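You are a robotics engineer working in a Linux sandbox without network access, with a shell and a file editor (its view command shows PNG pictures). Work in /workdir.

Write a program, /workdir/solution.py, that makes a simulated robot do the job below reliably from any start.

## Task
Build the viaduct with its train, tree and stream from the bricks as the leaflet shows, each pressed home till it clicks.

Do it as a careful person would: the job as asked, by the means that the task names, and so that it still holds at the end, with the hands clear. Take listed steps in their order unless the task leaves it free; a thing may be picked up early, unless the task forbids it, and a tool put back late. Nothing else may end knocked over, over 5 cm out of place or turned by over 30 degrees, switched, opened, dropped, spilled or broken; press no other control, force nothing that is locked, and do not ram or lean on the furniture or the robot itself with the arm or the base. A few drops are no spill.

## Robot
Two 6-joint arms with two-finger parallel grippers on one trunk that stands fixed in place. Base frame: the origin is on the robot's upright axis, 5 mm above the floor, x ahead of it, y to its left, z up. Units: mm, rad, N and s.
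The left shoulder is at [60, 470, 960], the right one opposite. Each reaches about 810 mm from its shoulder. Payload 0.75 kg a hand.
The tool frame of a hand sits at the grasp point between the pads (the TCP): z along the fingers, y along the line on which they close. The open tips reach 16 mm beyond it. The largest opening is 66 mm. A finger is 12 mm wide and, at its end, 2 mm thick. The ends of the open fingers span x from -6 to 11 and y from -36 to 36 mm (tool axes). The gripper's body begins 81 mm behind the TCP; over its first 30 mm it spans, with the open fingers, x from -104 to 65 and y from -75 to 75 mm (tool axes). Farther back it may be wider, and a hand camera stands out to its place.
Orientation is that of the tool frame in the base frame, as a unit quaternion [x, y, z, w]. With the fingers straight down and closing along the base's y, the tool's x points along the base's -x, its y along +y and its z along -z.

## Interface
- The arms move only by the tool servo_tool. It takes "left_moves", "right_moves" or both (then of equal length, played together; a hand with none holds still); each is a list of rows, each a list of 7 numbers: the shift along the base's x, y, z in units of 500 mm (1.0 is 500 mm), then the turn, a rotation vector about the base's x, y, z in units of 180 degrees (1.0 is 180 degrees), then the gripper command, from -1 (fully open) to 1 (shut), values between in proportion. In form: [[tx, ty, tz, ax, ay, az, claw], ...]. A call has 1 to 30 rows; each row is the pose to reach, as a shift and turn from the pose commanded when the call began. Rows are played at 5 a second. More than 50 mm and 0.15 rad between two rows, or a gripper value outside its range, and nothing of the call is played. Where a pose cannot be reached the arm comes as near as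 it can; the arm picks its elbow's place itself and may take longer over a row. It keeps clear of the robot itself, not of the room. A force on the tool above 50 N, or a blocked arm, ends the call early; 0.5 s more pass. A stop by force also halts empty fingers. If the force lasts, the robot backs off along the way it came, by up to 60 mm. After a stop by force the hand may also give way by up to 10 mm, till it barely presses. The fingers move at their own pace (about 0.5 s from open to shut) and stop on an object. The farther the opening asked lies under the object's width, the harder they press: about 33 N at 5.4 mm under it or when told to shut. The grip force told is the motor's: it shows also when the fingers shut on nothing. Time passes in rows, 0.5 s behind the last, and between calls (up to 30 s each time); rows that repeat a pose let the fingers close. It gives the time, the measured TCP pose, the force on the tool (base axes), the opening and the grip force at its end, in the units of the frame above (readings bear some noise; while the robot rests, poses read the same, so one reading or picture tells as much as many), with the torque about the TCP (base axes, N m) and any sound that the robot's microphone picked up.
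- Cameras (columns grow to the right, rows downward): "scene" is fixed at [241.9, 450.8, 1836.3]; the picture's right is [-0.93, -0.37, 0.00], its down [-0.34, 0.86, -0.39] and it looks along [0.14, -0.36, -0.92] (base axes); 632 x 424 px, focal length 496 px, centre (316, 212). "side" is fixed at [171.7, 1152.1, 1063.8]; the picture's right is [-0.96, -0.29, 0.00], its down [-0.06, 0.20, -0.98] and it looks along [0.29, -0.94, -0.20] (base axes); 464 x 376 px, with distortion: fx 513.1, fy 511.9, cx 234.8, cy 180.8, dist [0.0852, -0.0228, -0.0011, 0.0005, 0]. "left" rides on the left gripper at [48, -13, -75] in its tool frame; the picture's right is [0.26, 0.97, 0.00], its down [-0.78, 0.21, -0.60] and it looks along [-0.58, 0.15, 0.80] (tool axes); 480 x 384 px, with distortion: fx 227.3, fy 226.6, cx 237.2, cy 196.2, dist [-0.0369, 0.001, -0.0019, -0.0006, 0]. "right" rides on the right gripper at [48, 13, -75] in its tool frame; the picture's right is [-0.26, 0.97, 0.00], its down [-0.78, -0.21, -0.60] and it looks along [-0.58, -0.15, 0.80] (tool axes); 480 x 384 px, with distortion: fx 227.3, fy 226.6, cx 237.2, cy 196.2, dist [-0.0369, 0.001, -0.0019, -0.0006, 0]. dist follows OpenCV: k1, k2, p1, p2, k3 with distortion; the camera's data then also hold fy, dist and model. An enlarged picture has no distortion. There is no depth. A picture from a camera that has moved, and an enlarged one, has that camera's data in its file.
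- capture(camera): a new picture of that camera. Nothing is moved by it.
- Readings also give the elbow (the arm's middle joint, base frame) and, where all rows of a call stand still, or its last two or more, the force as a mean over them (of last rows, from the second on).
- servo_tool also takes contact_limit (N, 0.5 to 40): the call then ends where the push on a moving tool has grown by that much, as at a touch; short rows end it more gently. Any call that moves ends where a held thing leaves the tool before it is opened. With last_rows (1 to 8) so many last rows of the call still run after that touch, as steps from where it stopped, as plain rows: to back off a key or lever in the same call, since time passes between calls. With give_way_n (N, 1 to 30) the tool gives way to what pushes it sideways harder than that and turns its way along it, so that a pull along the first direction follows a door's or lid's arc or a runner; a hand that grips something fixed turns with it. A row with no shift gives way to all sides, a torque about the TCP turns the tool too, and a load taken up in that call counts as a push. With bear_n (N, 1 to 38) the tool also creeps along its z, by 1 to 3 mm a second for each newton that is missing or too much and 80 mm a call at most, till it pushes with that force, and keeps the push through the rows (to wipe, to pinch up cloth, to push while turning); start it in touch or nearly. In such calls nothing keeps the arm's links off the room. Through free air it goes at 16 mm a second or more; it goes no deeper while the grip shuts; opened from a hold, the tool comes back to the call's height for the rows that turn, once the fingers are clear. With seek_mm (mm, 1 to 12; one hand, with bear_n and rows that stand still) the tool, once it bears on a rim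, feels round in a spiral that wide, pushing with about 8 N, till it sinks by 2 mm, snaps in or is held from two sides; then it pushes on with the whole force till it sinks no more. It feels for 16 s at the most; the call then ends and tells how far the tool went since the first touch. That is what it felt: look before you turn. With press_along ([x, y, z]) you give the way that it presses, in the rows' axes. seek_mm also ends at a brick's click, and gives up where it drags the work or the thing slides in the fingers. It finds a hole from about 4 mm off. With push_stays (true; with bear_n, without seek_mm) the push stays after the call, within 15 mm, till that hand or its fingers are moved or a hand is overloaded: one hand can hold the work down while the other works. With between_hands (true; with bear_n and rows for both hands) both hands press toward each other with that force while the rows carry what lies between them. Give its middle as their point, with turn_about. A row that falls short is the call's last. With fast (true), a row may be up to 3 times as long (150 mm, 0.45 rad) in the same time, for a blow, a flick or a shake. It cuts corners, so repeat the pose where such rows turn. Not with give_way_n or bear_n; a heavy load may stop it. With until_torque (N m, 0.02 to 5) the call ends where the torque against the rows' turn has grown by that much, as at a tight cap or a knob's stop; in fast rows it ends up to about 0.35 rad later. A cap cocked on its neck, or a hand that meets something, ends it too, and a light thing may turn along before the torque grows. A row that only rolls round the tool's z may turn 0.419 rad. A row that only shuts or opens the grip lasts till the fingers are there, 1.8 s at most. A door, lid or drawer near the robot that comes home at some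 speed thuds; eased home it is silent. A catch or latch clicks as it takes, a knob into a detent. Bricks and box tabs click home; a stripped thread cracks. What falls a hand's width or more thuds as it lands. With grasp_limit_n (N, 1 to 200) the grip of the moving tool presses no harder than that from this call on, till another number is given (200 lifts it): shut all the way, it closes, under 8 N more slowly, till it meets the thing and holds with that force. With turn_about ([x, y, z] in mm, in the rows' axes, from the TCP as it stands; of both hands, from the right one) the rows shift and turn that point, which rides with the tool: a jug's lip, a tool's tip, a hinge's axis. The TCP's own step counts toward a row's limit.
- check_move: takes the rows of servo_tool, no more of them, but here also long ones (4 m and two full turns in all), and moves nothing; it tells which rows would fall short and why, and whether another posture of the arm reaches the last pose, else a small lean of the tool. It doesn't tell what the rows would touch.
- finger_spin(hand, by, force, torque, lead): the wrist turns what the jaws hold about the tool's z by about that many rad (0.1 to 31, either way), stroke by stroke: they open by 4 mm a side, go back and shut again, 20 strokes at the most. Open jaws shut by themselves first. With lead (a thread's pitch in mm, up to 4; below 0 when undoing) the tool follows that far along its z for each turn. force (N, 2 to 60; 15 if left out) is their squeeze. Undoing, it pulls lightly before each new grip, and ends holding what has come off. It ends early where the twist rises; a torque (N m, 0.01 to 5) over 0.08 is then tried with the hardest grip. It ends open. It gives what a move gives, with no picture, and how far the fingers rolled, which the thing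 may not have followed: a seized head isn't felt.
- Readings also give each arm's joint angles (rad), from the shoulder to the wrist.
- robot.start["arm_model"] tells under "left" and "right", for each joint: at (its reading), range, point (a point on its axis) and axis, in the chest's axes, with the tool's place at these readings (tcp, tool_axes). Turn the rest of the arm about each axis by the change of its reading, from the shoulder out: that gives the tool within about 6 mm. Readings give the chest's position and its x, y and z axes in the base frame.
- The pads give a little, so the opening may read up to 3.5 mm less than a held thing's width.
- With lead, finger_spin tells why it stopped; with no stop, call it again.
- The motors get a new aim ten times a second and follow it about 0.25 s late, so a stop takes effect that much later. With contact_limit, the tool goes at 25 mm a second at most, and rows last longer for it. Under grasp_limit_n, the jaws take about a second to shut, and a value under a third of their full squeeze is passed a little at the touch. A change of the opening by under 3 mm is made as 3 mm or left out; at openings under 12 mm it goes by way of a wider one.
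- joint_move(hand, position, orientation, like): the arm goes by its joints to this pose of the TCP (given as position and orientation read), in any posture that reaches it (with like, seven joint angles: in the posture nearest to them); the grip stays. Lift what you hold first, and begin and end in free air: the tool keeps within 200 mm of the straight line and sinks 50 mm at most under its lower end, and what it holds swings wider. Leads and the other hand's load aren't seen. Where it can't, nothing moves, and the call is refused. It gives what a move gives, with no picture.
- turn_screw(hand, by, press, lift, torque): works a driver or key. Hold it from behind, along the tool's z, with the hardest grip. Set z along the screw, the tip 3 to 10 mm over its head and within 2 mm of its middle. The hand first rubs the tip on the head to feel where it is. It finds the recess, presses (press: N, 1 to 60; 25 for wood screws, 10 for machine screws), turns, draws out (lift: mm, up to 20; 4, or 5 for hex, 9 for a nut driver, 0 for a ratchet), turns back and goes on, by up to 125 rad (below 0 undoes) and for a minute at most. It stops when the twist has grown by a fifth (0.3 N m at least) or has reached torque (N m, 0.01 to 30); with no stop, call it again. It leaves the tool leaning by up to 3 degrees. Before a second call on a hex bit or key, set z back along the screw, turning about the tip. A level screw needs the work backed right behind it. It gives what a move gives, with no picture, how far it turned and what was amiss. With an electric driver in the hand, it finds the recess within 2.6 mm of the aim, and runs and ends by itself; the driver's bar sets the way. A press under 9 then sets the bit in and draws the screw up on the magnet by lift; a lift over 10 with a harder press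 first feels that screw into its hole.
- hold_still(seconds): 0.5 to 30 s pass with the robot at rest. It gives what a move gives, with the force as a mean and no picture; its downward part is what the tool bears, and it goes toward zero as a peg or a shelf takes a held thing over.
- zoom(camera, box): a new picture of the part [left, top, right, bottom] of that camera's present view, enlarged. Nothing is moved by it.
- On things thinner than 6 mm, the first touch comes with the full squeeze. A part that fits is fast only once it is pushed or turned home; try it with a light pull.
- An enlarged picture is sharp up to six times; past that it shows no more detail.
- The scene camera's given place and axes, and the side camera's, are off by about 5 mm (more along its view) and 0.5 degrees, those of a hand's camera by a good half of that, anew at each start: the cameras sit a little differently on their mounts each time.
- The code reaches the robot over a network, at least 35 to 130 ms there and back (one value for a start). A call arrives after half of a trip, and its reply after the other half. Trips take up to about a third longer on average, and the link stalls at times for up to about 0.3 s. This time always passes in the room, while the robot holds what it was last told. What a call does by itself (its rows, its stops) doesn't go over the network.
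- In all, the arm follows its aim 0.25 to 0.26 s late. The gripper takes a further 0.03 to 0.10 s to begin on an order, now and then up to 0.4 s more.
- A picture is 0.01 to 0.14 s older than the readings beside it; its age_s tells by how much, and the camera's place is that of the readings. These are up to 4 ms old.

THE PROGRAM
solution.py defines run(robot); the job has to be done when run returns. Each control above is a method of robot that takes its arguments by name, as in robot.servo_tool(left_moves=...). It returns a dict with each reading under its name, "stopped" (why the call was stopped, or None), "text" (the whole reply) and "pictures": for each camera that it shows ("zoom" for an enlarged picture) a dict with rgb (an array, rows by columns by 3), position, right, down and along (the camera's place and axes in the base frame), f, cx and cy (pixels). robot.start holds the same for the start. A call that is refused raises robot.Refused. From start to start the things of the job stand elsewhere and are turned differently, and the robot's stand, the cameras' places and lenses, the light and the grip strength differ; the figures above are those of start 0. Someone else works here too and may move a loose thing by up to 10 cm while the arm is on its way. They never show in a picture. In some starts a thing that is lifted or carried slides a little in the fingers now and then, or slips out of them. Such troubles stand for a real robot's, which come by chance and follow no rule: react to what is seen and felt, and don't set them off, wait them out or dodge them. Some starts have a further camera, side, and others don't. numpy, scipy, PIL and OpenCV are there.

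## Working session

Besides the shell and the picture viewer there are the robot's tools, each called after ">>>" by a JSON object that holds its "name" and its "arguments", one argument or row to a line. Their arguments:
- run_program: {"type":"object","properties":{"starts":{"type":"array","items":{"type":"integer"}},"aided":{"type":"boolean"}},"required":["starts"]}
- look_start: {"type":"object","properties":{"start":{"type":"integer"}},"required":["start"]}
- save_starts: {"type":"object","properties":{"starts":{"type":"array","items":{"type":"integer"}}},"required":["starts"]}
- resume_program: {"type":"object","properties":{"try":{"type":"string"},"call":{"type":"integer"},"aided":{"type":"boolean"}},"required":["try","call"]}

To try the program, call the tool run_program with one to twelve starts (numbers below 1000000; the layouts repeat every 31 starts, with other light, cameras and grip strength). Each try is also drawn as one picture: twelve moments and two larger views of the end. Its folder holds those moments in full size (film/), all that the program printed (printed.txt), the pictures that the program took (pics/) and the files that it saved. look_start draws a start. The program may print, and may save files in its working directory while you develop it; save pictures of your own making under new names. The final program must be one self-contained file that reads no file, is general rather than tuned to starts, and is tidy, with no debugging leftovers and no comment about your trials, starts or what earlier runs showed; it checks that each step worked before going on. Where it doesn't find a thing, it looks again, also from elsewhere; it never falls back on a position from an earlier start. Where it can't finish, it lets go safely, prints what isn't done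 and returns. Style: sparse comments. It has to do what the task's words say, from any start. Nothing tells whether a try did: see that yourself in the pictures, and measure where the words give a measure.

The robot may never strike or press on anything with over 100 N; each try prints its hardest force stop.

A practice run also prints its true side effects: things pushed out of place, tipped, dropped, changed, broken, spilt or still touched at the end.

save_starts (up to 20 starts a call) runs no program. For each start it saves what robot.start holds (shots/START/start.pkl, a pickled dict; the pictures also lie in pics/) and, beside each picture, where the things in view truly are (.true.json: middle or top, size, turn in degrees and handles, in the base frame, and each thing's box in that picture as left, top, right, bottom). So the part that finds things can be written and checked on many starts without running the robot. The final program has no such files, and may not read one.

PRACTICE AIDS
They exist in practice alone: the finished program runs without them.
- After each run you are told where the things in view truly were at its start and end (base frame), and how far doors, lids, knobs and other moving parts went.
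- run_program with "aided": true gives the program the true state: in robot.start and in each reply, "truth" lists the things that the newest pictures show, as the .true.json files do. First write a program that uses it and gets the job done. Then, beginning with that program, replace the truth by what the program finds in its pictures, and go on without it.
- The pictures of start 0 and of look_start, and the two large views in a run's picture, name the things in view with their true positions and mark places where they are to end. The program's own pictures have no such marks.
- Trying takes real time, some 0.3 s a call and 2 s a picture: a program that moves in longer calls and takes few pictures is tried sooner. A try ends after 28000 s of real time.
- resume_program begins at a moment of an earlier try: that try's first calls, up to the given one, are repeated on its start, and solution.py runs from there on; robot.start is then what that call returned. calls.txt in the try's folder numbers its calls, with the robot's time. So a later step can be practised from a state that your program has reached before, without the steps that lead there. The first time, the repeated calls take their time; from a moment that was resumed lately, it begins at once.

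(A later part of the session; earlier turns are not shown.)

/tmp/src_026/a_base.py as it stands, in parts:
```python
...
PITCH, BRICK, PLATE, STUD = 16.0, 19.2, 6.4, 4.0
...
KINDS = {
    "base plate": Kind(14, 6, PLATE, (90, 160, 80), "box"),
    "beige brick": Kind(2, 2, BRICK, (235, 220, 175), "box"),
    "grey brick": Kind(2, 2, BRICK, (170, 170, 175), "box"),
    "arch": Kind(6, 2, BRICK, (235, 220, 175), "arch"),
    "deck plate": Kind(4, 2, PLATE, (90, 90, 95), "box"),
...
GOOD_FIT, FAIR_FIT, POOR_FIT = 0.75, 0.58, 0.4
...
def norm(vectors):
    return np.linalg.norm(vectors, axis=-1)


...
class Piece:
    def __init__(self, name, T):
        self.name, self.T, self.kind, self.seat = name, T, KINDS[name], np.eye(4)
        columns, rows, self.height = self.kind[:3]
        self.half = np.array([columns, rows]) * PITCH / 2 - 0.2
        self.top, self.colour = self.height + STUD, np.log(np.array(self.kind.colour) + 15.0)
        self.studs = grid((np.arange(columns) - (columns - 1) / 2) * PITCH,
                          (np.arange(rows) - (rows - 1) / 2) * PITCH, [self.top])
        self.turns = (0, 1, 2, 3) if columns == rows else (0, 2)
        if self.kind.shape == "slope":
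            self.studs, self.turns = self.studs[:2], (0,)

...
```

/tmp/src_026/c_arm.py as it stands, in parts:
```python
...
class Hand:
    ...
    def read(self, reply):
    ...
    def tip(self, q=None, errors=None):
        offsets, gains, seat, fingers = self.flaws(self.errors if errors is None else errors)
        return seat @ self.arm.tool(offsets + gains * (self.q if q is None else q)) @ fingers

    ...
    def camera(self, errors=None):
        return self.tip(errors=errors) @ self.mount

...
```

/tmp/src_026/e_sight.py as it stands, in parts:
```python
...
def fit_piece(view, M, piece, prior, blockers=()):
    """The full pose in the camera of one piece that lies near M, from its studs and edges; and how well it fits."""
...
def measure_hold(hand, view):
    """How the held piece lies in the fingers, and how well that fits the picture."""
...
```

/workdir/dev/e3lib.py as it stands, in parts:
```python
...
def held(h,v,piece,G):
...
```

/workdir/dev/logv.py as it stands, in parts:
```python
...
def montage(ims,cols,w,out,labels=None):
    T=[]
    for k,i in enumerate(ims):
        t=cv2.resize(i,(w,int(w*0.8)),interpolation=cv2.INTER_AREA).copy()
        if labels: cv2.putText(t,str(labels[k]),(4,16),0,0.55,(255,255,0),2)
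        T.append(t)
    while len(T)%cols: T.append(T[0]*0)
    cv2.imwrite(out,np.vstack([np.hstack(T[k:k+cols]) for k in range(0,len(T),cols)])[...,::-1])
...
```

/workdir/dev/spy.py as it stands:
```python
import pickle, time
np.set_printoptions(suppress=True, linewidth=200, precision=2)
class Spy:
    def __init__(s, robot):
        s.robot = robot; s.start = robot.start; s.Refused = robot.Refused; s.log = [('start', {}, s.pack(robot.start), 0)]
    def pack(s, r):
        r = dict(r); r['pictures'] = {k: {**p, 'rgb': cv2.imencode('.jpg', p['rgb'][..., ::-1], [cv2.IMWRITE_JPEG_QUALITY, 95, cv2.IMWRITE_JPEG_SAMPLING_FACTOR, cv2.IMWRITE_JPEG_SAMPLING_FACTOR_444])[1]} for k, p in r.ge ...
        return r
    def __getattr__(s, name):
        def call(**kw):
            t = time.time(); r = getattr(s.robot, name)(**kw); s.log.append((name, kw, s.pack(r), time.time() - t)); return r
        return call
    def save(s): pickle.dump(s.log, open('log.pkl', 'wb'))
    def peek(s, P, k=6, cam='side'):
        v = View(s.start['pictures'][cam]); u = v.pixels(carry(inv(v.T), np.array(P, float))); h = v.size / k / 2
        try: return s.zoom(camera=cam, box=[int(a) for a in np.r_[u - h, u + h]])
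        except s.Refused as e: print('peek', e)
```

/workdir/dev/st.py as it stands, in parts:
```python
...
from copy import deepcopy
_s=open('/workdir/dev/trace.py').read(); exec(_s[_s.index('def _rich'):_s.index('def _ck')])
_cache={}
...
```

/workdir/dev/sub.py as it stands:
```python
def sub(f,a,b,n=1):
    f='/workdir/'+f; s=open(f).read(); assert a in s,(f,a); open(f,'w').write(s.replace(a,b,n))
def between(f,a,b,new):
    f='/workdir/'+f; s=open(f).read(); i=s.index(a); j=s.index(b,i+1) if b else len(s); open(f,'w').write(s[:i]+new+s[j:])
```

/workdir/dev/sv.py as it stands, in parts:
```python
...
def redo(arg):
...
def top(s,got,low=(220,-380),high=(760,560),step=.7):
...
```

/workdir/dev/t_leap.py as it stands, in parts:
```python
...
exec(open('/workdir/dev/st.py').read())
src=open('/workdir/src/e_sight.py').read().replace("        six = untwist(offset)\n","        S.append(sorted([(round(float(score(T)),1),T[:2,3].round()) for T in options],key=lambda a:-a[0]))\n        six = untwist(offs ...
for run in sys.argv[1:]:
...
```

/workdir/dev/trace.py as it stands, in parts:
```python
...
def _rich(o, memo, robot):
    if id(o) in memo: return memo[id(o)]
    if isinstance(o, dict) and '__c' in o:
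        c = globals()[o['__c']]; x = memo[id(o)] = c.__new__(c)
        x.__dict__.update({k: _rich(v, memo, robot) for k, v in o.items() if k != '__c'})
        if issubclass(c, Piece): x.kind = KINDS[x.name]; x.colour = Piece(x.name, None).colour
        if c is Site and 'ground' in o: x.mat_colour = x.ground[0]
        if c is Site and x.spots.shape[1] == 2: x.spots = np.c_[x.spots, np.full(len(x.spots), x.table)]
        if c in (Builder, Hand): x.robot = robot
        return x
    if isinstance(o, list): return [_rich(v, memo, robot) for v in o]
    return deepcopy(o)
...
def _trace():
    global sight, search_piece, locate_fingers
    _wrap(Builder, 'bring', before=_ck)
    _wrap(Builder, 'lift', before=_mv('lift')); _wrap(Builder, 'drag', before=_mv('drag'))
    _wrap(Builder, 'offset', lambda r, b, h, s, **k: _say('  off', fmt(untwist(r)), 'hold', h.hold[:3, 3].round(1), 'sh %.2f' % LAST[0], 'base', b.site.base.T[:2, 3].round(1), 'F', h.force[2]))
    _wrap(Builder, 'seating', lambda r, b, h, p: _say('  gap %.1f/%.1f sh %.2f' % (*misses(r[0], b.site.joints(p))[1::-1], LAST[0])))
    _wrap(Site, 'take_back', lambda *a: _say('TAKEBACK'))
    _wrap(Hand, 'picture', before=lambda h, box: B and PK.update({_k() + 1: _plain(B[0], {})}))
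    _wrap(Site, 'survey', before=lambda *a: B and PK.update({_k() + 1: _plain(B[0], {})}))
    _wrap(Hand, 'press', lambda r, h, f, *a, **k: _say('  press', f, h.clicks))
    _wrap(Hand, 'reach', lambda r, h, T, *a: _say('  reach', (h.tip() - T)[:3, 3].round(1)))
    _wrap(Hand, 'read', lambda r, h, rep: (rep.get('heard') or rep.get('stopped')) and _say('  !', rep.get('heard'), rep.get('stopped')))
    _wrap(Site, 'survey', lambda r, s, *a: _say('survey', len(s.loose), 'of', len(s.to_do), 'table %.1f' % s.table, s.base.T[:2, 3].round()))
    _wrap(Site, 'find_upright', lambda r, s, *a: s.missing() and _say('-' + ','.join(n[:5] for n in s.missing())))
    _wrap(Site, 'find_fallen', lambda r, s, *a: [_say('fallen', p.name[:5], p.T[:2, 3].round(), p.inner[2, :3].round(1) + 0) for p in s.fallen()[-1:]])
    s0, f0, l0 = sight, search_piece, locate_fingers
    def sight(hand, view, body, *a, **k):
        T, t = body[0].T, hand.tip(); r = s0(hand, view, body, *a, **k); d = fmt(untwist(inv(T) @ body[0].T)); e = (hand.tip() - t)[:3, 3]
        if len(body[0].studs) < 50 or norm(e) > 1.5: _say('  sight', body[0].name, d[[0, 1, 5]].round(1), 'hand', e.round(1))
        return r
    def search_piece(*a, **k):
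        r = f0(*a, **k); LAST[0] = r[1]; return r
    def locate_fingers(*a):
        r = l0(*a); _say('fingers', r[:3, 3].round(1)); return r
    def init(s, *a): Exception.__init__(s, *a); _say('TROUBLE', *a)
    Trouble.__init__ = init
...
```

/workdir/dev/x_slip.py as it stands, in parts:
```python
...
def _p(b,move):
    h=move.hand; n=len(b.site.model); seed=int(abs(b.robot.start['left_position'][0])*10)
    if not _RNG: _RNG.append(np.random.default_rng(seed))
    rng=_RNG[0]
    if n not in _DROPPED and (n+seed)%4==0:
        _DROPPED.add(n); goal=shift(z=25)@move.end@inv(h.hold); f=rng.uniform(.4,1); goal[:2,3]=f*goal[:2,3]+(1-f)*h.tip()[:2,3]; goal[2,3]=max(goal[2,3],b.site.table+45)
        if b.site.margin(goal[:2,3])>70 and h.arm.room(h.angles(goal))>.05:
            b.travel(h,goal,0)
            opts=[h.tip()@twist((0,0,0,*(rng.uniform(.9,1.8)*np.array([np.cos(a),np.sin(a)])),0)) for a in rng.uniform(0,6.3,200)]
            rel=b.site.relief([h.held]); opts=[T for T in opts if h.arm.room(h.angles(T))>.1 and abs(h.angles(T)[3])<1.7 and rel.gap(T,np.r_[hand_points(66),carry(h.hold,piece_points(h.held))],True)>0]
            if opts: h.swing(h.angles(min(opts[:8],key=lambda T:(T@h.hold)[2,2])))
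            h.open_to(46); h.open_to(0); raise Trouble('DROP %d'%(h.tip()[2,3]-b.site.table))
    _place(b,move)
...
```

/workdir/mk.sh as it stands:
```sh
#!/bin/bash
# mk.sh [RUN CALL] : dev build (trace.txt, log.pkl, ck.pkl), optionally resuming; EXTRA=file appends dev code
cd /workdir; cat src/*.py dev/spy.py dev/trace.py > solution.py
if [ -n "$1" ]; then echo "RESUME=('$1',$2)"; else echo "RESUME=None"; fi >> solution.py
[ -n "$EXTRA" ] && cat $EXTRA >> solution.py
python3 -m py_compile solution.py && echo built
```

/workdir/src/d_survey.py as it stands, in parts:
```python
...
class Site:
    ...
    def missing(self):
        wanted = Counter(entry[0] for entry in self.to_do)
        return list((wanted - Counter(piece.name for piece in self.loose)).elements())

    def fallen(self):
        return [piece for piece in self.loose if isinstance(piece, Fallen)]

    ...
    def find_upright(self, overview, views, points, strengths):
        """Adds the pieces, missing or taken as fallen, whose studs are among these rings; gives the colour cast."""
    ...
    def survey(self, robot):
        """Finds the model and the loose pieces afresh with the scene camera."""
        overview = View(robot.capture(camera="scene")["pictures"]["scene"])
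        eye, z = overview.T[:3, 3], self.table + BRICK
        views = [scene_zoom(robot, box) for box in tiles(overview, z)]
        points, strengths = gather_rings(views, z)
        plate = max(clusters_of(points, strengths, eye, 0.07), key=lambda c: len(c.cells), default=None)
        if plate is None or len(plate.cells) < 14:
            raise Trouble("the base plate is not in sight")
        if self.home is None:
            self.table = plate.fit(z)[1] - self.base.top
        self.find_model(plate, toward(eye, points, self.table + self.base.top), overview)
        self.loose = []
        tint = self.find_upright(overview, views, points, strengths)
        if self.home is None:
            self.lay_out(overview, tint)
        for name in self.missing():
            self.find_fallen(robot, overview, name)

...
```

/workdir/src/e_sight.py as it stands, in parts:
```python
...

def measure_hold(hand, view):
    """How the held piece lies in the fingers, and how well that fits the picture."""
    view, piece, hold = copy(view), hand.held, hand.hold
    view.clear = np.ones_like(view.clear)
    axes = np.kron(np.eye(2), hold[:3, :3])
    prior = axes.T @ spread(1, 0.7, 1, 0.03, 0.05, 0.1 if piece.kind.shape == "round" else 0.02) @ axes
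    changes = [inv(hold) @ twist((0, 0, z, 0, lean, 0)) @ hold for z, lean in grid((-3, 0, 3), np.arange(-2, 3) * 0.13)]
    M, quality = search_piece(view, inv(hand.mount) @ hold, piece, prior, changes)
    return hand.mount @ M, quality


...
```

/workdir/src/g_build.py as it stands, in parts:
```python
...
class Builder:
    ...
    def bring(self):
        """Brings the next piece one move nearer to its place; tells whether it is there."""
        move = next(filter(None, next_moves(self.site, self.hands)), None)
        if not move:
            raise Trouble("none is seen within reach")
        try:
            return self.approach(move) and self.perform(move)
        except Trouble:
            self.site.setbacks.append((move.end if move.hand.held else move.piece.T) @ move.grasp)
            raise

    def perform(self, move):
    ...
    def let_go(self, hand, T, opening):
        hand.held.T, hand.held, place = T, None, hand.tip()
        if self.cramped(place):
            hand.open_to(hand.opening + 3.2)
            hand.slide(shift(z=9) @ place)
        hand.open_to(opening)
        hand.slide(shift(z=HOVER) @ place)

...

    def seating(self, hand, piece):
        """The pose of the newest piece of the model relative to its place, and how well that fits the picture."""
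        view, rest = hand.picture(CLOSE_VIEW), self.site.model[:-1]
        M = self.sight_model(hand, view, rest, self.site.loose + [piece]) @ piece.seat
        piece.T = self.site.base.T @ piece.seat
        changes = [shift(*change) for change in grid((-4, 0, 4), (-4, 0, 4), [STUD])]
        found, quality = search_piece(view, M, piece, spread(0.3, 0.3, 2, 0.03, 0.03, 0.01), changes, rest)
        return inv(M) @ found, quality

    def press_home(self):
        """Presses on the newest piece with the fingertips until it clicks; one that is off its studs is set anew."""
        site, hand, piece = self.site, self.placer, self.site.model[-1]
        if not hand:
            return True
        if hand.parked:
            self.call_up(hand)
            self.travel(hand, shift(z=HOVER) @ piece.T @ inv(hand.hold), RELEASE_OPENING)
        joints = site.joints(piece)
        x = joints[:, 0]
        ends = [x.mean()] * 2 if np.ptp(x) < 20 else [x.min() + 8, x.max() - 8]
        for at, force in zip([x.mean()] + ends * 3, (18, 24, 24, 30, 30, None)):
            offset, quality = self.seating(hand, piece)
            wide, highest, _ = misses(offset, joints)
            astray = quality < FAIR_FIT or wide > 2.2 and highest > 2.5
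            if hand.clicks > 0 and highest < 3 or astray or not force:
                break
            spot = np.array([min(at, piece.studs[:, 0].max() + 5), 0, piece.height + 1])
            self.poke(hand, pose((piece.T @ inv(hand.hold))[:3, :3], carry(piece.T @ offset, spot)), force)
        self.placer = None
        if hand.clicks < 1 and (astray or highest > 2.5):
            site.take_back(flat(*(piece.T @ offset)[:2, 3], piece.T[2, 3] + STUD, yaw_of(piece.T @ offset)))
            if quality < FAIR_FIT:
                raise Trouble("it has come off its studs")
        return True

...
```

```bash
cd /workdir && python3 - <<'EOF'
exec(open('dev/sub.py').read())
f='src/e_sight.py'
between(f,'def search_piece(','def measure_hold(','''def search_piece(view, M, piece, prior, changes, blockers=(), lead=0.03):
    """Like fit_piece; where that fits badly, it also starts from changed poses, which must win by some lead."""
    found, quality = fit_piece(view, M, piece, prior, blockers)
    if quality > GOOD_FIT and norm((found - M)[:3, 3]) < 1:
        return found, quality
    other = max((fit_piece(view, M @ change, piece, prior, blockers) for change in changes), key=lambda f: f[1])[0]
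    other, other_quality = fit_piece(view, other, piece, prior, blockers)
    return other if other_quality > quality + lead else found, max(quality, other_quality)


''')
f='src/g_build.py'
sub(f,'def seating(self, hand, piece):','def seating(self, hand, piece, trust):')
sub(f,'0.01), changes, rest)','0.01), changes, rest, trust)')
sub(f,'self.seating(hand, piece)','self.seating(hand, piece, trust=0.2 if force else 0.03)')
sub(f,'''            self.site.setbacks.append((move.end if move.hand.held else move.piece.T) @ move.grasp)
''','''            self.site.setbacks.append((move.end if move.hand.held else move.piece.T) @ move.grasp)
            move.piece.lost = True
''')
sub(f,'''        hand.held.T, hand.held, place = T, None, hand.tip()
''','''        hand.held.T, hand.held.lost = T, False
        hand.held, place = None, hand.tip()
''')
sub('src/a_base.py','''        columns, rows, self.height = self.kind[:3]
''','''        columns, rows, self.height = self.kind[:3]
        self.lost = False
''')
f='src/d_survey.py'
sub(f,'''        self.loose = []
        tint = self.find_upright(overview, views, points, strengths)
''','''        remembered = [piece for piece in self.loose if not piece.lost and piece not in self.fallen()]
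        self.loose = []
        tint = self.find_upright(overview, views, points, strengths)
        for piece in remembered:
            if piece.name in self.missing() and all(norm((piece.T - other.T)[:2, 3]) > PITCH for other in self.loose):
                self.loose.append(piece)
''')
sub(f,'"""Finds the model and the loose pieces afresh with the scene camera."""','"""Finds the model and the loose pieces afresh with the scene camera; one that it cannot see stays as known."""')
sub('dev/trace.py','lambda r, b, h, p: _say','lambda r, b, h, p, **k: _say')
sub('dev/trace.py','x.kind = KINDS[x.name];',"x.kind = KINDS[x.name]; x.__dict__.setdefault('lost', False);")
EOF
ls runs/027_start96/film; python3 -c "
from PIL import Image; print(Image.open('/workdir/runs/027_start96/film.png').size)"; ls dev
```

```text
00_0s.png
01_23s.png
02_60s.png
03_90s.png
04_137s.png
05_171s.png
06_242s.png
07_301s.png
08_421s.png
09_528s.png
10_685s.png
11_745s.png
(1280, 1000)
calls.py
crops.py
e3.py
e3lib.py
e4.py
e5.py
e6.py
e7.py
e8.py
e9.py
explib.py
fall_lib.py
kin0.py
lib.py
logv.py
mk_hold.py
mock.py
replay.py
spy.py
st.py
sub.py
sv.py
t_blob.py
t_cal.py
t_fall.py
t_fall0.py
t_fall1.py
t_fall2.py
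t_fing.py
t_fing2.py
t_gone.py
t_hold.py
t_leap.py
t_mat.py
t_off.py
t_peck.py
t_plan.py
t_rings.py
t_search.py
t_seat.py
t_slide.py
t_slope.py
t_slope2.py
t_survey.py
t_sv.py
t_white.py
tops.py
tr.py
trace.py
truth.py
vis0.py
x_drop.py
x_limit.py
x_patch.py
x_slip.py
```

View /workdir/runs/027_start102/film.png

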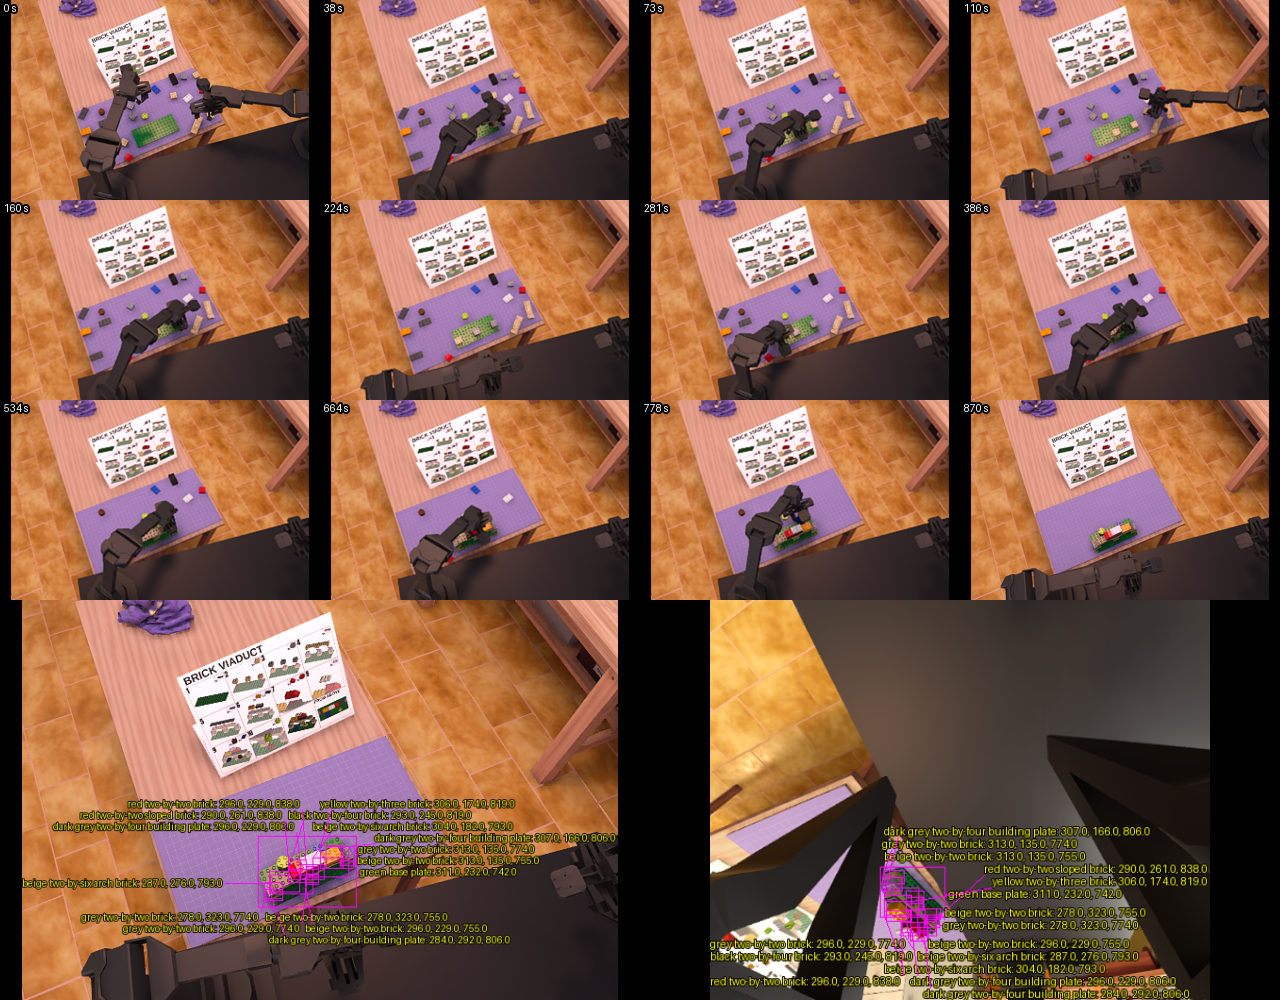

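```bash
cd /workdir && for r in runs/02[2347]_*; do c=$(grep -o click $r/trace.txt | wc -l); p=$(grep -ow pop $r/trace.txt | wc -l); echo -n "${r#runs/0}:$((c-p)) "; done | sed 's/_start/./g'; echo; python3 - <<'EOF'
exec(open('/workdir/dev/sub.py').read())
f='dev/x_slip.py'
sub(f,"(n+seed)%4==0:","(n+seed)%4==0 and n>5 or n not in _DROPPED and n==16+seed%2:")
EOF
EXTRA=dev/x_slip.py ./mk.sh
```

```text
22.69:19 22.70:18 22.72:19 22.75:19 22.77:8 22.79:19 22.82:19 22.86:19 23.67:19 23.68:17 23.73:19 23.76:7 23.78:19 23.80:19 23.81:5 23.83:19 23.84:18 23.85:19 23.87:19 23.89:19 24.68:10 24.70:19 24.76:19 24.77:19 24.81:19 24.84:19 27.100:19 27.101:19 27.102:19 27.103:19 27.104:19 27.105:19 27.106:19 27.107:19 27.96:19 27.97:19 27.98:19 27.99:14 
built
```

>>> {"name": "run_program", "arguments": {
  "starts": [90,92,94,99,108,109],
  "aided": true
}}

```text
start 90: the program ran to its end; ended at 1092 s after 1020 calls; force stops 0; side effects: none; picture: runs/028_start90/film.png
truly, at the start (base frame, mm): green base plate middle [360.0, 62.0, 739.0], turned 86.0 degrees; beige two-by-two brick middle [578.0, 336.0, 746.0], turned 144.0 degrees; beige two-by-two brick middle [562.0, -81.0, 746.0], turned 76.0 degrees; beige two-by-two brick middle [433.0, -250.0, 746.0], turned -168.0 degrees; grey two-by-two brick middle [456.0, 71.0, 746.0], turned 171.0 degrees; grey two-by-two brick middle [473.0, -68.0, 746.0], turned 158.0 degrees; grey two-by-two brick middle [592.0, 137.0, 746.0], turned -3.0 degrees; beige two-by-six arch brick middle [351.0, -193.0, 746.0], turned -94.0 degrees; beige two-by-six arch brick middle [266.0, -176.0, 746.0], turned 72.0 degrees; dark grey two-by-four building plate middle [581.0, 210.0, 739.0], turned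 34.0 degrees; dark grey two-by-four building plate middle [378.0, 343.0, 739.0], turned 53.0 degrees; dark grey two-by-four building plate middle [478.0, 214.0, 739.0], turned -60.0 degrees; black two-by-four brick middle [512.0, -234.0, 746.0], turned -59.0 degrees; yellow two-by-three brick middle [303.0, 345.0, 746.0], turned -100.0 degrees; red two-by-two brick middle [534.0, -161.0, 746.0], turned -159.0 degrees; red two-by-two sloped brick middle [461.0, 313.0, 746.0], turned -146.0 degrees
truly, at the end (base frame, mm): green base plate middle [346.0, 53.0, 739.0], turned 84.0 degrees; beige two-by-two brick middle [372.0, 147.0, 752.0], turned 84.0 degrees; beige two-by-two brick middle [353.0, -44.0, 752.0], turned 84.0 degrees; beige two-by-two brick middle [362.0, 51.0, 752.0], turned 174.0 degrees; grey two-by-two brick middle [372.0, 147.0, 771.0], turned 174.0 degrees; grey two-by-two brick middle [352.0, -44.0, 771.0], turned 174.0 degrees; grey two-by-two brick middle [362.0, 51.0, 771.0], turned -96.0 degrees; beige two-by-six arch brick middle [367.0, 99.0, 791.0], turned 84.0 degrees; beige two-by-six arch brick middle [357.0, 4.0, 791.0], turned -96.0 degrees; dark grey two-by-four building plate middle [356.0, -12.0, 803.0], turned -96.0 degrees; dark grey two-by-four building plate middle [362.0, 51.0, 803.0], turned 84.0 degrees; dark grey two-by-four building plate middle [368.0, 115.0, 803.0], turned 84.0 degrees; black two-by-four brick middle [360.0, 35.0, 816.0], turned 84.0 degrees; yellow two-by-three brick middle [368.0, 107.0, 816.0], turned -96.0 degrees; red two-by-two brick middle [362.0, 51.0, 835.0], turned -96.0 degrees; red two-by-two sloped brick middle [359.0, 20.0, 835.0], turned -96.0 degrees
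While setting the arch in place: DROP 89. Looking again.
While setting the yellow brick in place: DROP 101. Looking again.
While setting the black brick in place: something is in the way. Looking again.
While setting the white plate in place: DROP 136. Looking again.
Not finished: setting the white plate in place failed. Still to add: white plate, blue plate, brown round brick, lime round brick.

start 92: the program ran to its end; ended at 544 s after 420 calls; force stops 0; side effects: none; picture: runs/028_start92/film.png
truly, at the start (base frame, mm): green base plate middle [365.0, 285.0, 745.0], turned 106.0 degrees; beige two-by-two brick middle [388.0, 502.0, 752.0], turned 107.0 degrees; beige two-by-two brick middle [603.0, 212.0, 752.0], turned 114.0 degrees; beige two-by-two brick middle [471.0, 36.0, 752.0], turned -101.0 degrees; grey two-by-two brick middle [518.0, 315.0, 752.0], turned -93.0 degrees; grey two-by-two brick middle [292.0, 231.0, 752.0], turned -164.0 degrees; grey two-by-two brick middle [587.0, 328.0, 752.0], turned 159.0 degrees; beige two-by-six arch brick middle [622.0, 105.0, 752.0], turned 94.0 degrees; beige two-by-six arch brick middle [391.0, -22.0, 752.0], turned 24.0 degrees; dark grey two-by-four building plate middle [308.0, 552.0, 745.0], turned 129.0 degrees; dark grey two-by-four building plate middle [272.0, 453.0, 745.0], turned -58.0 degrees; dark grey two-by-four building plate middle [478.0, 534.0, 745.0], turned -48.0 degrees; black two-by-four brick middle [532.0, 78.0, 752.0], turned -83.0 degrees; yellow two-by-three brick middle [249.0, 553.0, 752.0], turned -72.0 degrees; red two-by-two brick middle [538.0, -4.0, 752.0], turned -109.0 degrees; red two-by-two sloped brick middle [391.0, 616.0, 752.0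], turned -25.0 degrees
truly, at the end (base frame, mm): green base plate middle [492.0, 344.0, 745.0], turned 134.0 degrees; beige two-by-two brick middle [547.0, 264.0, 758.0], turned 134.0 degrees; beige two-by-two brick middle [414.0, 403.0, 758.0], turned -46.0 degrees; beige two-by-two brick middle [481.0, 333.0, 758.0], turned 44.0 degrees; grey two-by-two brick middle [481.0, 333.0, 777.0], turned 134.0 degrees; grey two-by-two brick middle [547.0, 264.0, 777.0], turned 134.0 degrees; grey two-by-two brick middle [414.0, 403.0, 777.0], turned 44.0 degrees; beige two-by-six arch brick middle [578.0, 294.0, 756.0], turned -75.0 degrees; beige two-by-six arch brick middle [514.0, 299.0, 797.0], turned -46.0 degrees; dark grey two-by-four building plate middle [308.0, 552.0, 745.0], turned 129.0 degrees; dark grey two-by-four building plate middle [272.0, 453.0, 745.0], turned -58.0 degrees; dark grey two-by-four building plate middle [491.0, 552.0, 745.0], turned -15.0 degrees; black two-by-four brick middle [532.0, 78.0, 752.0], turned -83.0 degrees; yellow two-by-three brick middle [249.0, 553.0, 752.0], turned -72.0 degrees; red two-by-two brick middle [539.0, -4.0, 752.0], turned -109.0 degrees; red two-by-two sloped brick middle [391.0, 616.0, 752.0], turned -25.0 degrees
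While setting the arch in place: DROP 71. Looking again.
While setting the arch in place: no studs where the arch should be. Looking again.
While setting the arch in place: the arch is not where it was. Looking again.
While setting the arch in place: the arch is not where it was. Looking again.
While setting the arch in place: the base plate is not where it was. Looking again.
While setting the arch in place: the arch is not where it was. Looking again.
Not finished: setting the arch in place failed. Still to add: arch, deck plate, deck plate, deck plate, yellow brick, black brick, red brick, red slope, white plate, blue plate, brown round brick, lime round brick.

start 94: the program ran to its end; ended at 1195 s after 892 calls; force stops 0; side effects: none; picture: runs/028_start94/film.png
truly, at the start (base frame, mm): green base plate middle [414.0, 139.0, 740.0], turned 96.0 degrees; beige two-by-two brick middle [625.0, 237.0, 747.0], turned -116.0 degrees; beige two-by-two brick middle [409.0, -155.0, 747.0], turned -166.0 degrees; beige two-by-two brick middle [402.0, -215.0, 747.0], turned -167.0 degrees; grey two-by-two brick middle [565.0, 208.0, 747.0], turned 88.0 degrees; grey two-by-two brick middle [590.0, -204.0, 747.0], turned -141.0 degrees; grey two-by-two brick middle [547.0, -35.0, 747.0], turned 19.0 degrees; beige two-by-six arch brick middle [323.0, -47.0, 747.0], turned -69.0 degrees; beige two-by-six arch brick middle [286.0, -192.0, 747.0], turned 76.0 degrees; dark grey two-by-four building plate middle [505.0, 354.0, 740.0], turned 86.0 degrees; dark grey two-by-four building plate middle [442.0, 360.0, 740.0], turned -100.0 degrees; dark grey two-by-four building plate middle [559.0, 283.0, 740.0], turned -98.0 degrees; black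 two-by-four brick middle [606.0, -100.0, 747.0], turned -18.0 degrees; yellow two-by-three brick middle [365.0, 318.0, 747.0], turned 83.0 degrees; red two-by-two brick middle [466.0, -219.0, 747.0], turned -148.0 degrees; red two-by-two sloped brick middle [568.0, 361.0, 747.0], turned 87.0 degrees
truly, at the end (base frame, mm): green base plate middle [358.0, 129.0, 740.0], turned 88.0 degrees; beige two-by-two brick middle [377.0, 225.0, 753.0], turned 178.0 degrees; beige two-by-two brick middle [373.0, 129.0, 753.0], turned -2.0 degrees; beige two-by-two brick middle [370.0, 33.0, 753.0], turned 88.0 degrees; grey two-by-two brick middle [377.0, 225.0, 772.0], turned -2.0 degrees; grey two-by-two brick middle [373.0, 129.0, 772.0], turned 178.0 degrees; grey two-by-two brick middle [370.0, 33.0, 772.0], turned 178.0 degrees; beige two-by-six arch brick middle [375.0, 177.0, 792.0], turned -92.0 degrees; beige two-by-six arch brick middle [372.0, 81.0, 792.0], turned 88.0 degrees; dark grey two-by-four building plate middle [371.0, 65.0, 805.0], turned 88.0 degrees; dark grey two-by-four building plate middle [375.0, 193.0, 805.0], turned 88.0 degrees; dark grey two-by-four building plate middle [373.0, 129.0, 805.0], turned 88.0 degrees; black two-by-four brick middle [373.0, 113.0, 817.0], turned -92.0 degrees; yellow two-by-three brick middle [375.0, 185.0, 817.0], turned -92.0 degrees; red two-by-two brick middle [373.0, 129.0, 837.0], turned -92.0 degrees; red two-by-two sloped brick middle [372.0, 97.0, 837.0], turned -92.0 degrees
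While setting the grey brick in place: DROP 61. Looking again.
While setting the deck plate in place: DROP 88. Looking again.
While setting the brown round brick in place: DROP 57. Looking again.

start 99: the program ran to its end; ended at 874 s after 676 calls; force stops 0; side effects: none; picture: runs/028_start99/film.png
truly, at the start (base frame, mm): green base plate middle [395.0, 207.0, 747.0], turned 72.0 degrees; beige two-by-two brick middle [602.0, 364.0, 753.0], turned -157.0 degrees; beige two-by-two brick middle [376.0, 30.0, 753.0], turned -11.0 degrees; beige two-by-two brick middle [555.0, -153.0, 753.0], turned 74.0 degrees; grey two-by-two brick middle [618.0, 98.0, 753.0], turned 53.0 degrees; grey two-by-two brick middle [439.0, -14.0, 753.0], turned -88.0 degrees; grey two-by-two brick middle [558.0, 136.0, 753.0], turned 172.0 degrees; beige two-by-six arch brick middle [372.0, -101.0, 753.0], turned -95.0 degrees; beige two-by-six arch brick middle [307.0, 28.0, 753.0], turned 88.0 degrees; dark grey two-by-four building plate middle [495.0, 426.0, 747.0], turned 86.0 degrees; dark grey two-by-four building plate middle [432.0, 432.0, 747.0], turned -99.0 degrees; dark grey two-by-four building plate middle [563.0, 436.0, 747.0], turned -17.0 degrees; black two-by-four brick middle [555.0, -79.0, 753.0], turned 105.0 degrees; yellow two-by-three brick middle [355.0, 377.0, 753.0], turned -19.0 degrees; red two-by-two brick middle [445.0, -90.0, 753.0], turned -14.0 degrees; red two-by-two sloped brick middle [612.0, 309.0, 753.0], turned 91.0 degrees
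truly, at the end (base frame, mm): green base plate middle [384.0, 216.0, 747.0], turned 73.0 degrees; beige two-by-two brick middle [368.0, 221.0, 760.0], turned 163.0 degrees; beige two-by-two brick middle [341.0, 129.0, 760.0], turned 73.0 degrees; beige two-by-two brick middle [396.0, 313.0, 760.0], turned -107.0 degrees; grey two-by-two brick middle [396.0, 313.0, 779.0], turned 163.0 degrees; grey two-by-two brick middle [368.0, 221.0, 779.0], turned 73.0 degrees; grey two-by-two brick middle [341.0, 129.0, 779.0], turned 74.0 degrees; beige two-by-six arch brick middle [382.0, 267.0, 798.0], turned 73.0 degrees; beige two-by-six arch brick middle [355.0, 175.0, 798.0], turned 73.0 degrees; dark grey two-by-four building plate middle [387.0, 282.0, 811.0], turned 73.0 degrees; dark grey two-by-four building plate middle [350.0, 160.0, 811.0], turned -107.0 degrees; dark grey two-by-four building plate middle [368.0, 221.0, 811.0], turned 73.0 degrees; black two-by-four brick middle [373.0, 236.0, 824.0], turned 73.0 degrees; yellow two-by-three brick middle [352.0, 167.0, 824.0], turned 73.0 degrees; red two-by-two brick middle [368.0, 221.0, 843.0], turned -107.0 degrees; red two-by-two sloped brick middle [377.0, 252.0, 843.0], turned 74.0 degrees
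While setting the arch in place: DROP 86. Looking again.
While setting the lime round brick in place: no studs where the lime round brick should be. Looking again.

start 108: the program ran to its end; ended at 1167 s after 926 calls; force stops 0; side effects: none; picture: runs/028_start108/film.png
truly, at the start (base frame, mm): green base plate middle [382.0, 186.0, 738.0], turned -180.0 degrees; beige two-by-two brick middle [408.0, 271.0, 745.0], turned -177.0 degrees; beige two-by-two brick middle [452.0, -134.0, 745.0], turned 91.0 degrees; beige two-by-two brick middle [549.0, 37.0, 745.0], turned -47.0 degrees; grey two-by-two brick middle [463.0, 55.0, 745.0], turned -46.0 degrees; grey two-by-two brick middle [525.0, -168.0, 745.0], turned 106.0 degrees; grey two-by-two brick middle [569.0, 225.0, 745.0], turned -87.0 degrees; beige two-by-six arch brick middle [594.0, -57.0, 745.0], turned 81.0 degrees; beige two-by-six arch brick middle [338.0, 37.0, 745.0], turned -15.0 degrees; dark grey two-by-four building plate middle [484.0, 367.0, 738.0], turned 5.0 degrees; dark grey two-by-four building plate middle [296.0, 472.0, 738.0], turned -1.0 degrees; dark grey two-by-four building plate middle [567.0, 398.0, 738.0], turned 94.0 degrees; black two-by-four brick middle [383.0, -155.0, 745.0], turned -155.0 degrees; yellow two-by-three brick middle [535.0, 466.0, 745.0], turned -161.0 degrees; red two-by-two brick middle [348.0, -81.0, 745.0], turned 166.0 degrees; red two-by-two sloped brick middle [267.0, 348.0, 745.0], turned 63.0 degrees
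truly, at the end (base frame, mm): green base plate middle [367.0, 202.0, 738.0], turned -175.0 degrees; beige two-by-two brick middle [464.0, 195.0, 751.0], turned 5.0 degrees; beige two-by-two brick middle [273.0, 178.0, 751.0], turned 5.0 degrees; beige two-by-two brick middle [369.0, 187.0, 751.0], turned -175.0 degrees; grey two-by-two brick middle [369.0, 187.0, 770.0], turned -175.0 degrees; grey two-by-two brick middle [273.0, 178.0, 770.0], turned 5.0 degrees; grey two-by-two brick middle [464.0, 195.0, 770.0], turned 95.0 degrees; beige two-by-six arch brick middle [321.0, 182.0, 790.0], turned -175.0 degrees; beige two-by-six arch brick middle [417.0, 191.0, 790.0], turned 5.0 degrees; dark grey two-by-four building plate middle [432.0, 193.0, 802.0], turned -175.0 degrees; dark grey two-by-four building plate middle [369.0, 187.0, 802.0], turned -175.0 degrees; dark grey two-by-four building plate middle [305.0, 181.0, 802.0], turned -175.0 degrees; black two-by-four brick middle [353.0, 185.0, 815.0], turned 5.0 degrees; yellow two-by-three brick middle [424.0, 192.0, 815.0], turned 5.0 degrees; red two-by-two brick middle [369.0, 187.0, 834.0], turned 5.0 degrees; red two-by-two sloped brick middle [337.0, 184.0, 834.0], turned -175.0 degrees
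While setting the beige brick in place: no studs where the beige brick should be. Looking again.
While setting the yellow brick in place: DROP 108. Looking again.
While setting the white plate in place: DROP 135. Looking again.

start 109: the program ran to its end; ended at 964 s after 790 calls; force stops 0; side effects: none; picture: runs/028_start109/film.png
truly, at the start (base frame, mm): green base plate middle [389.0, 130.0, 753.0], turned 88.0 degrees; beige two-by-two brick middle [626.0, 413.0, 760.0], turned -95.0 degrees; beige two-by-two brick middle [485.0, -80.0, 760.0], turned -32.0 degrees; beige two-by-two brick middle [440.0, 292.0, 760.0], turned -99.0 degrees; grey two-by-two brick middle [467.0, 36.0, 760.0], turned 66.0 degrees; grey two-by-two brick middle [449.0, -195.0, 760.0], turned 166.0 degrees; grey two-by-two brick middle [607.0, 266.0, 760.0], turned 138.0 degrees; beige two-by-six arch brick middle [389.0, -126.0, 760.0], turned -92.0 degrees; beige two-by-six arch brick middle [303.0, -122.0, 760.0], turned 86.0 degrees; dark grey two-by-four building plate middle [484.0, 407.0, 753.0], turned 89.0 degrees; dark grey two-by-four building plate middle [362.0, 293.0, 753.0], turned -129.0 degrees; dark grey two-by-four building plate middle [533.0, 294.0, 753.0], turned 178.0 degrees; black two-by-four brick middle [605.0, -178.0, 760.0], turned -150.0 degrees; yellow two-by-three brick middle [349.0, 384.0, 760.0], turned -144.0 degrees; red two-by-two brick middle [519.0, -13.0, 760.0], turned -155.0 degrees; red two-by-two sloped brick middle [546.0, 419.0, 760.0], turned 91.0 degrees
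truly, at the end (base frame, mm): green base plate middle [507.0, 186.0, 753.0], turned 68.0 degrees; beige two-by-two brick middle [522.0, 180.0, 766.0], turned 68.0 degrees; beige two-by-two brick middle [486.0, 91.0, 766.0], turned -22.0 degrees; beige two-by-two brick middle [557.0, 269.0, 766.0], turned -112.0 degrees; grey two-by-two brick middle [557.0, 269.0, 785.0], turned 158.0 degrees; grey two-by-two brick middle [486.0, 91.0, 785.0], turned 158.0 degrees; grey two-by-two brick middle [521.0, 180.0, 785.0], turned 68.0 degrees; beige two-by-six arch brick middle [504.0, 135.0, 804.0], turned -112.0 degrees; beige two-by-six arch brick middle [539.0, 225.0, 804.0], turned 68.0 degrees; dark grey two-by-four building plate middle [521.0, 180.0, 817.0], turned 68.0 degrees; dark grey two-by-four building plate middle [498.0, 120.0, 817.0], turned -112.0 degrees; dark grey two-by-four building plate middle [545.0, 239.0, 817.0], turned 68.0 degrees; black two-by-four brick middle [516.0, 165.0, 830.0], turned 69.0 degrees; yellow two-by-three brick middle [542.0, 232.0, 830.0], turned 68.0 degrees; red two-by-two brick middle [521.0, 180.0, 849.0], turned 159.0 degrees; red two-by-two sloped brick middle [510.0, 150.0, 849.0], turned -112.0 degrees
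While setting the grey brick in place: DROP 62. Looking again.
While setting the deck plate in place: DROP 86. Looking again.
While setting the red brick in place: DROP 122. Looking again.
While setting the white plate in place: DROP 131. Looking again.
While setting the blue plate in place: none is seen within reach. Looking again.
While setting the blue plate in place: none is seen within reach. Looking again.
EXC t_moves(self.site, self.hands)), None)
  File "solution.py", line 1935, in next_moves
    if _NONE[0]>2: raise RuntimeError('stuck')
                   ^^^^^^^^^^^^^^^^^^^^^^^^^^^
RuntimeError: stuck
```

```bash
cd /workdir; python3 dev/tr.py 028_start{90,92,109} | sed 's/ survey [0-9/]*//; s/fallen [a-z ]*\[/F[/' | cut -c1-150
```

```text
--- 028_start90
 | R 6 4 4 7 11 18 4 R
#231 lift r arch c2.4 ln10 #240 T:DROP 89 -arch F[433. 7.] [ 0. 0. -1.] |
#265 lift r arch c15.4 ln51 | 7 5 5
#355 lift l deck plate c4.2 ln20 o4 P24 o1 g1.6/0.4 P18 g0.1/0.3 !click P24 g-0.2/0.2 |
#385 lift l yellow c0.7 ln-0 #393 T:DROP 101 | 4
#429 lift r black c3.5 ln-12 o6 P24 o2 #452 T:something is in the way | 4 6 5
#533 lift r white plate c4.5 ln20 #542 T:DROP 136 -white F[314. 40.] [ 0. -1. 0.] |
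#567 drag r white plate c21.0 ln10 -white F[314. 40.] [ 0. -1. 0.] |
#597 drag r white plate c21.0 ln10 -white F[314. 40.] [0. 1. 0.] |
#627 drag r white plate c21.7 ln20 -white F[314. 40.] [0. 1. 0.] | " " " " "
#807 drag r white plate c21.7 ln20 -white F[314. 40.] [ 0. -1. 0.] |
#837 drag r white plate c21.0 ln10 -white F[314. 40.] [ 0. -1. 0.] | " "
#927 drag r white plate c21.0 ln10 -white F[314. 40.] [0. 1. 0.] |
#957 drag r white plate c21.7 ln20 -white F[314. 40.] [ 0. -1. 0.] |
#987 drag r white plate c21.0 ln10 -white F[314. 40.] [ 0. -1. 0.] #1017 T:setting the white plate in place failed END real=2094 |
--- 028_start92
 | R 5 5
#81 lift l beige c2.1 ln-12 o4 !click, pop P18 o1 g-0.2/0.2 !click P18 g-0.4/0.2 | 6 5 5pf
#174 lift l arch c3.7 ln-12 o7 !click, pop P18 o1 g0.9/0.2 !click P18 g0.5/0.1 |
#210 drag l arch c5.2 ln25 |
#217 lift l arch c4.9 ln20 #227 T:DROP 71 |
#246 drag l arch c5.0 ln-0 |
#251 #254 T:no studs where the arch should be |
#273 drag l arch c16.2 ln10 |
#278 S(-3 18 6 0 0 -2) |
#280 drag l arch c1.4 ln-0 |
#285 S(-7 7 -2 0 0 0) |
#289 #292 T:the arch is not where it was | "
#332 drag l arch c24.8 ln5 |
#337 #339 T:the base plate is not where it was |
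#358 drag l arch c22.6 ln5 |
#365 #368 T:the arch is not where it was |
#387 drag l base plate c41.8 ln10 -white |
#412 drag l arch c15.0 ln5 #417 T:setting the arch in place failed END real=1171 |
--- 028_start109
 | 6 5pf 5pf 4 4
#141 lift r grey c4.3 ln-22 #151 T:DROP 62 -grey F[396. -31.] [ 0. 0. -1.] |
#177 lift l grey c30.8 ln40 -grey F[465. 112.] [-1. 0. 0.] |
#217 lift l grey c12.7 ln-14 | 5 4 R 5 4
#329 lift l deck plate c2.1 ln-0 #337 T:DROP 86 |
#356 drag l deck plate c5.6 ln-0 -lime | 4 4 4 R 4p R
#478 lift l red c1.5 ln10 #488 T:DROP 122 -red b F[408. 168.] [ 0. 0. -1.] |
#514 lift l red c30.8 ln40 -red b F[435. 28.] [0. 1. 0.] |
#548 lift r red c29.9 ln-36 -red b F[449. -14.] [-1. 0. 0.] |
#585 lift l red c10.1 ln-28 | 4pf 7 R
#672 lift l white plate c2.6 ln-0 #682 T:DROP 131 -white,lime F[407. 31.] [ 0. 0. -1.] |
#708 lift r white plate c20.0 ln-41 -lime | 4
#755 #755 T:none is seen within reach -lime | "
#790 RuntimeError: stuck END real=1779 |
```

```bash
cd /workdir && cat > dev/tops2.py <<'EOF'
exec(open('/workdir/dev/sv.py').read().split("if sys.argv[0].endswith('sv.py')")[0])
ims=[]
for a in sys.argv[1:]:
    s,got=redo(a); c=s.base.T[:2,3]; ims.append(top(s,got,c-(125,165),c+(125,165),.67)[:370,:490])
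montage(ims,3,490,'/workdir/pics/m.png',[a[9:] for a in sys.argv[1:]])
EOF
python3 dev/tops2.py 028_start90:560 028_start92:240 028_start92:270 028_start109:350 028_start109:380 028_start92:330; grep -E "drag|survey" runs/028_start109/trace.txt | sed -n 5,8p; grep -E "drag|survey" runs/028_start92/trace.txt | sed -n 3,8p
```

```text
#356 survey 10 of 10 table 748.7 [379. 128.]
#358 drag left:drag deck plate cost 5.6 [405. 165.] 88 lean -0 -> [550. 205. 823.]
#380 survey 10 of 10 table 748.7 [505. 176.]
#508 survey 6 of 6 table 748.7 [503. 177.]
#246 survey 12 of 12 table 739.9 [356. 292.]
#248 drag left:drag arch cost 5.0 [431. 212.] 110 lean -0 -> [528. 305. 740.]
#273 survey 12 of 12 table 739.9 [453. 361.]
#275 drag left:drag arch cost 16.2 [521. 289.] 88 lean 10 -> [582. 289. 750.]
#282 drag left:drag arch cost 1.4 [559. 288.] 94 lean -0 -> [589. 296. 740.]
#311 survey 12 of 12 table 739.9 [507. 348.]
```

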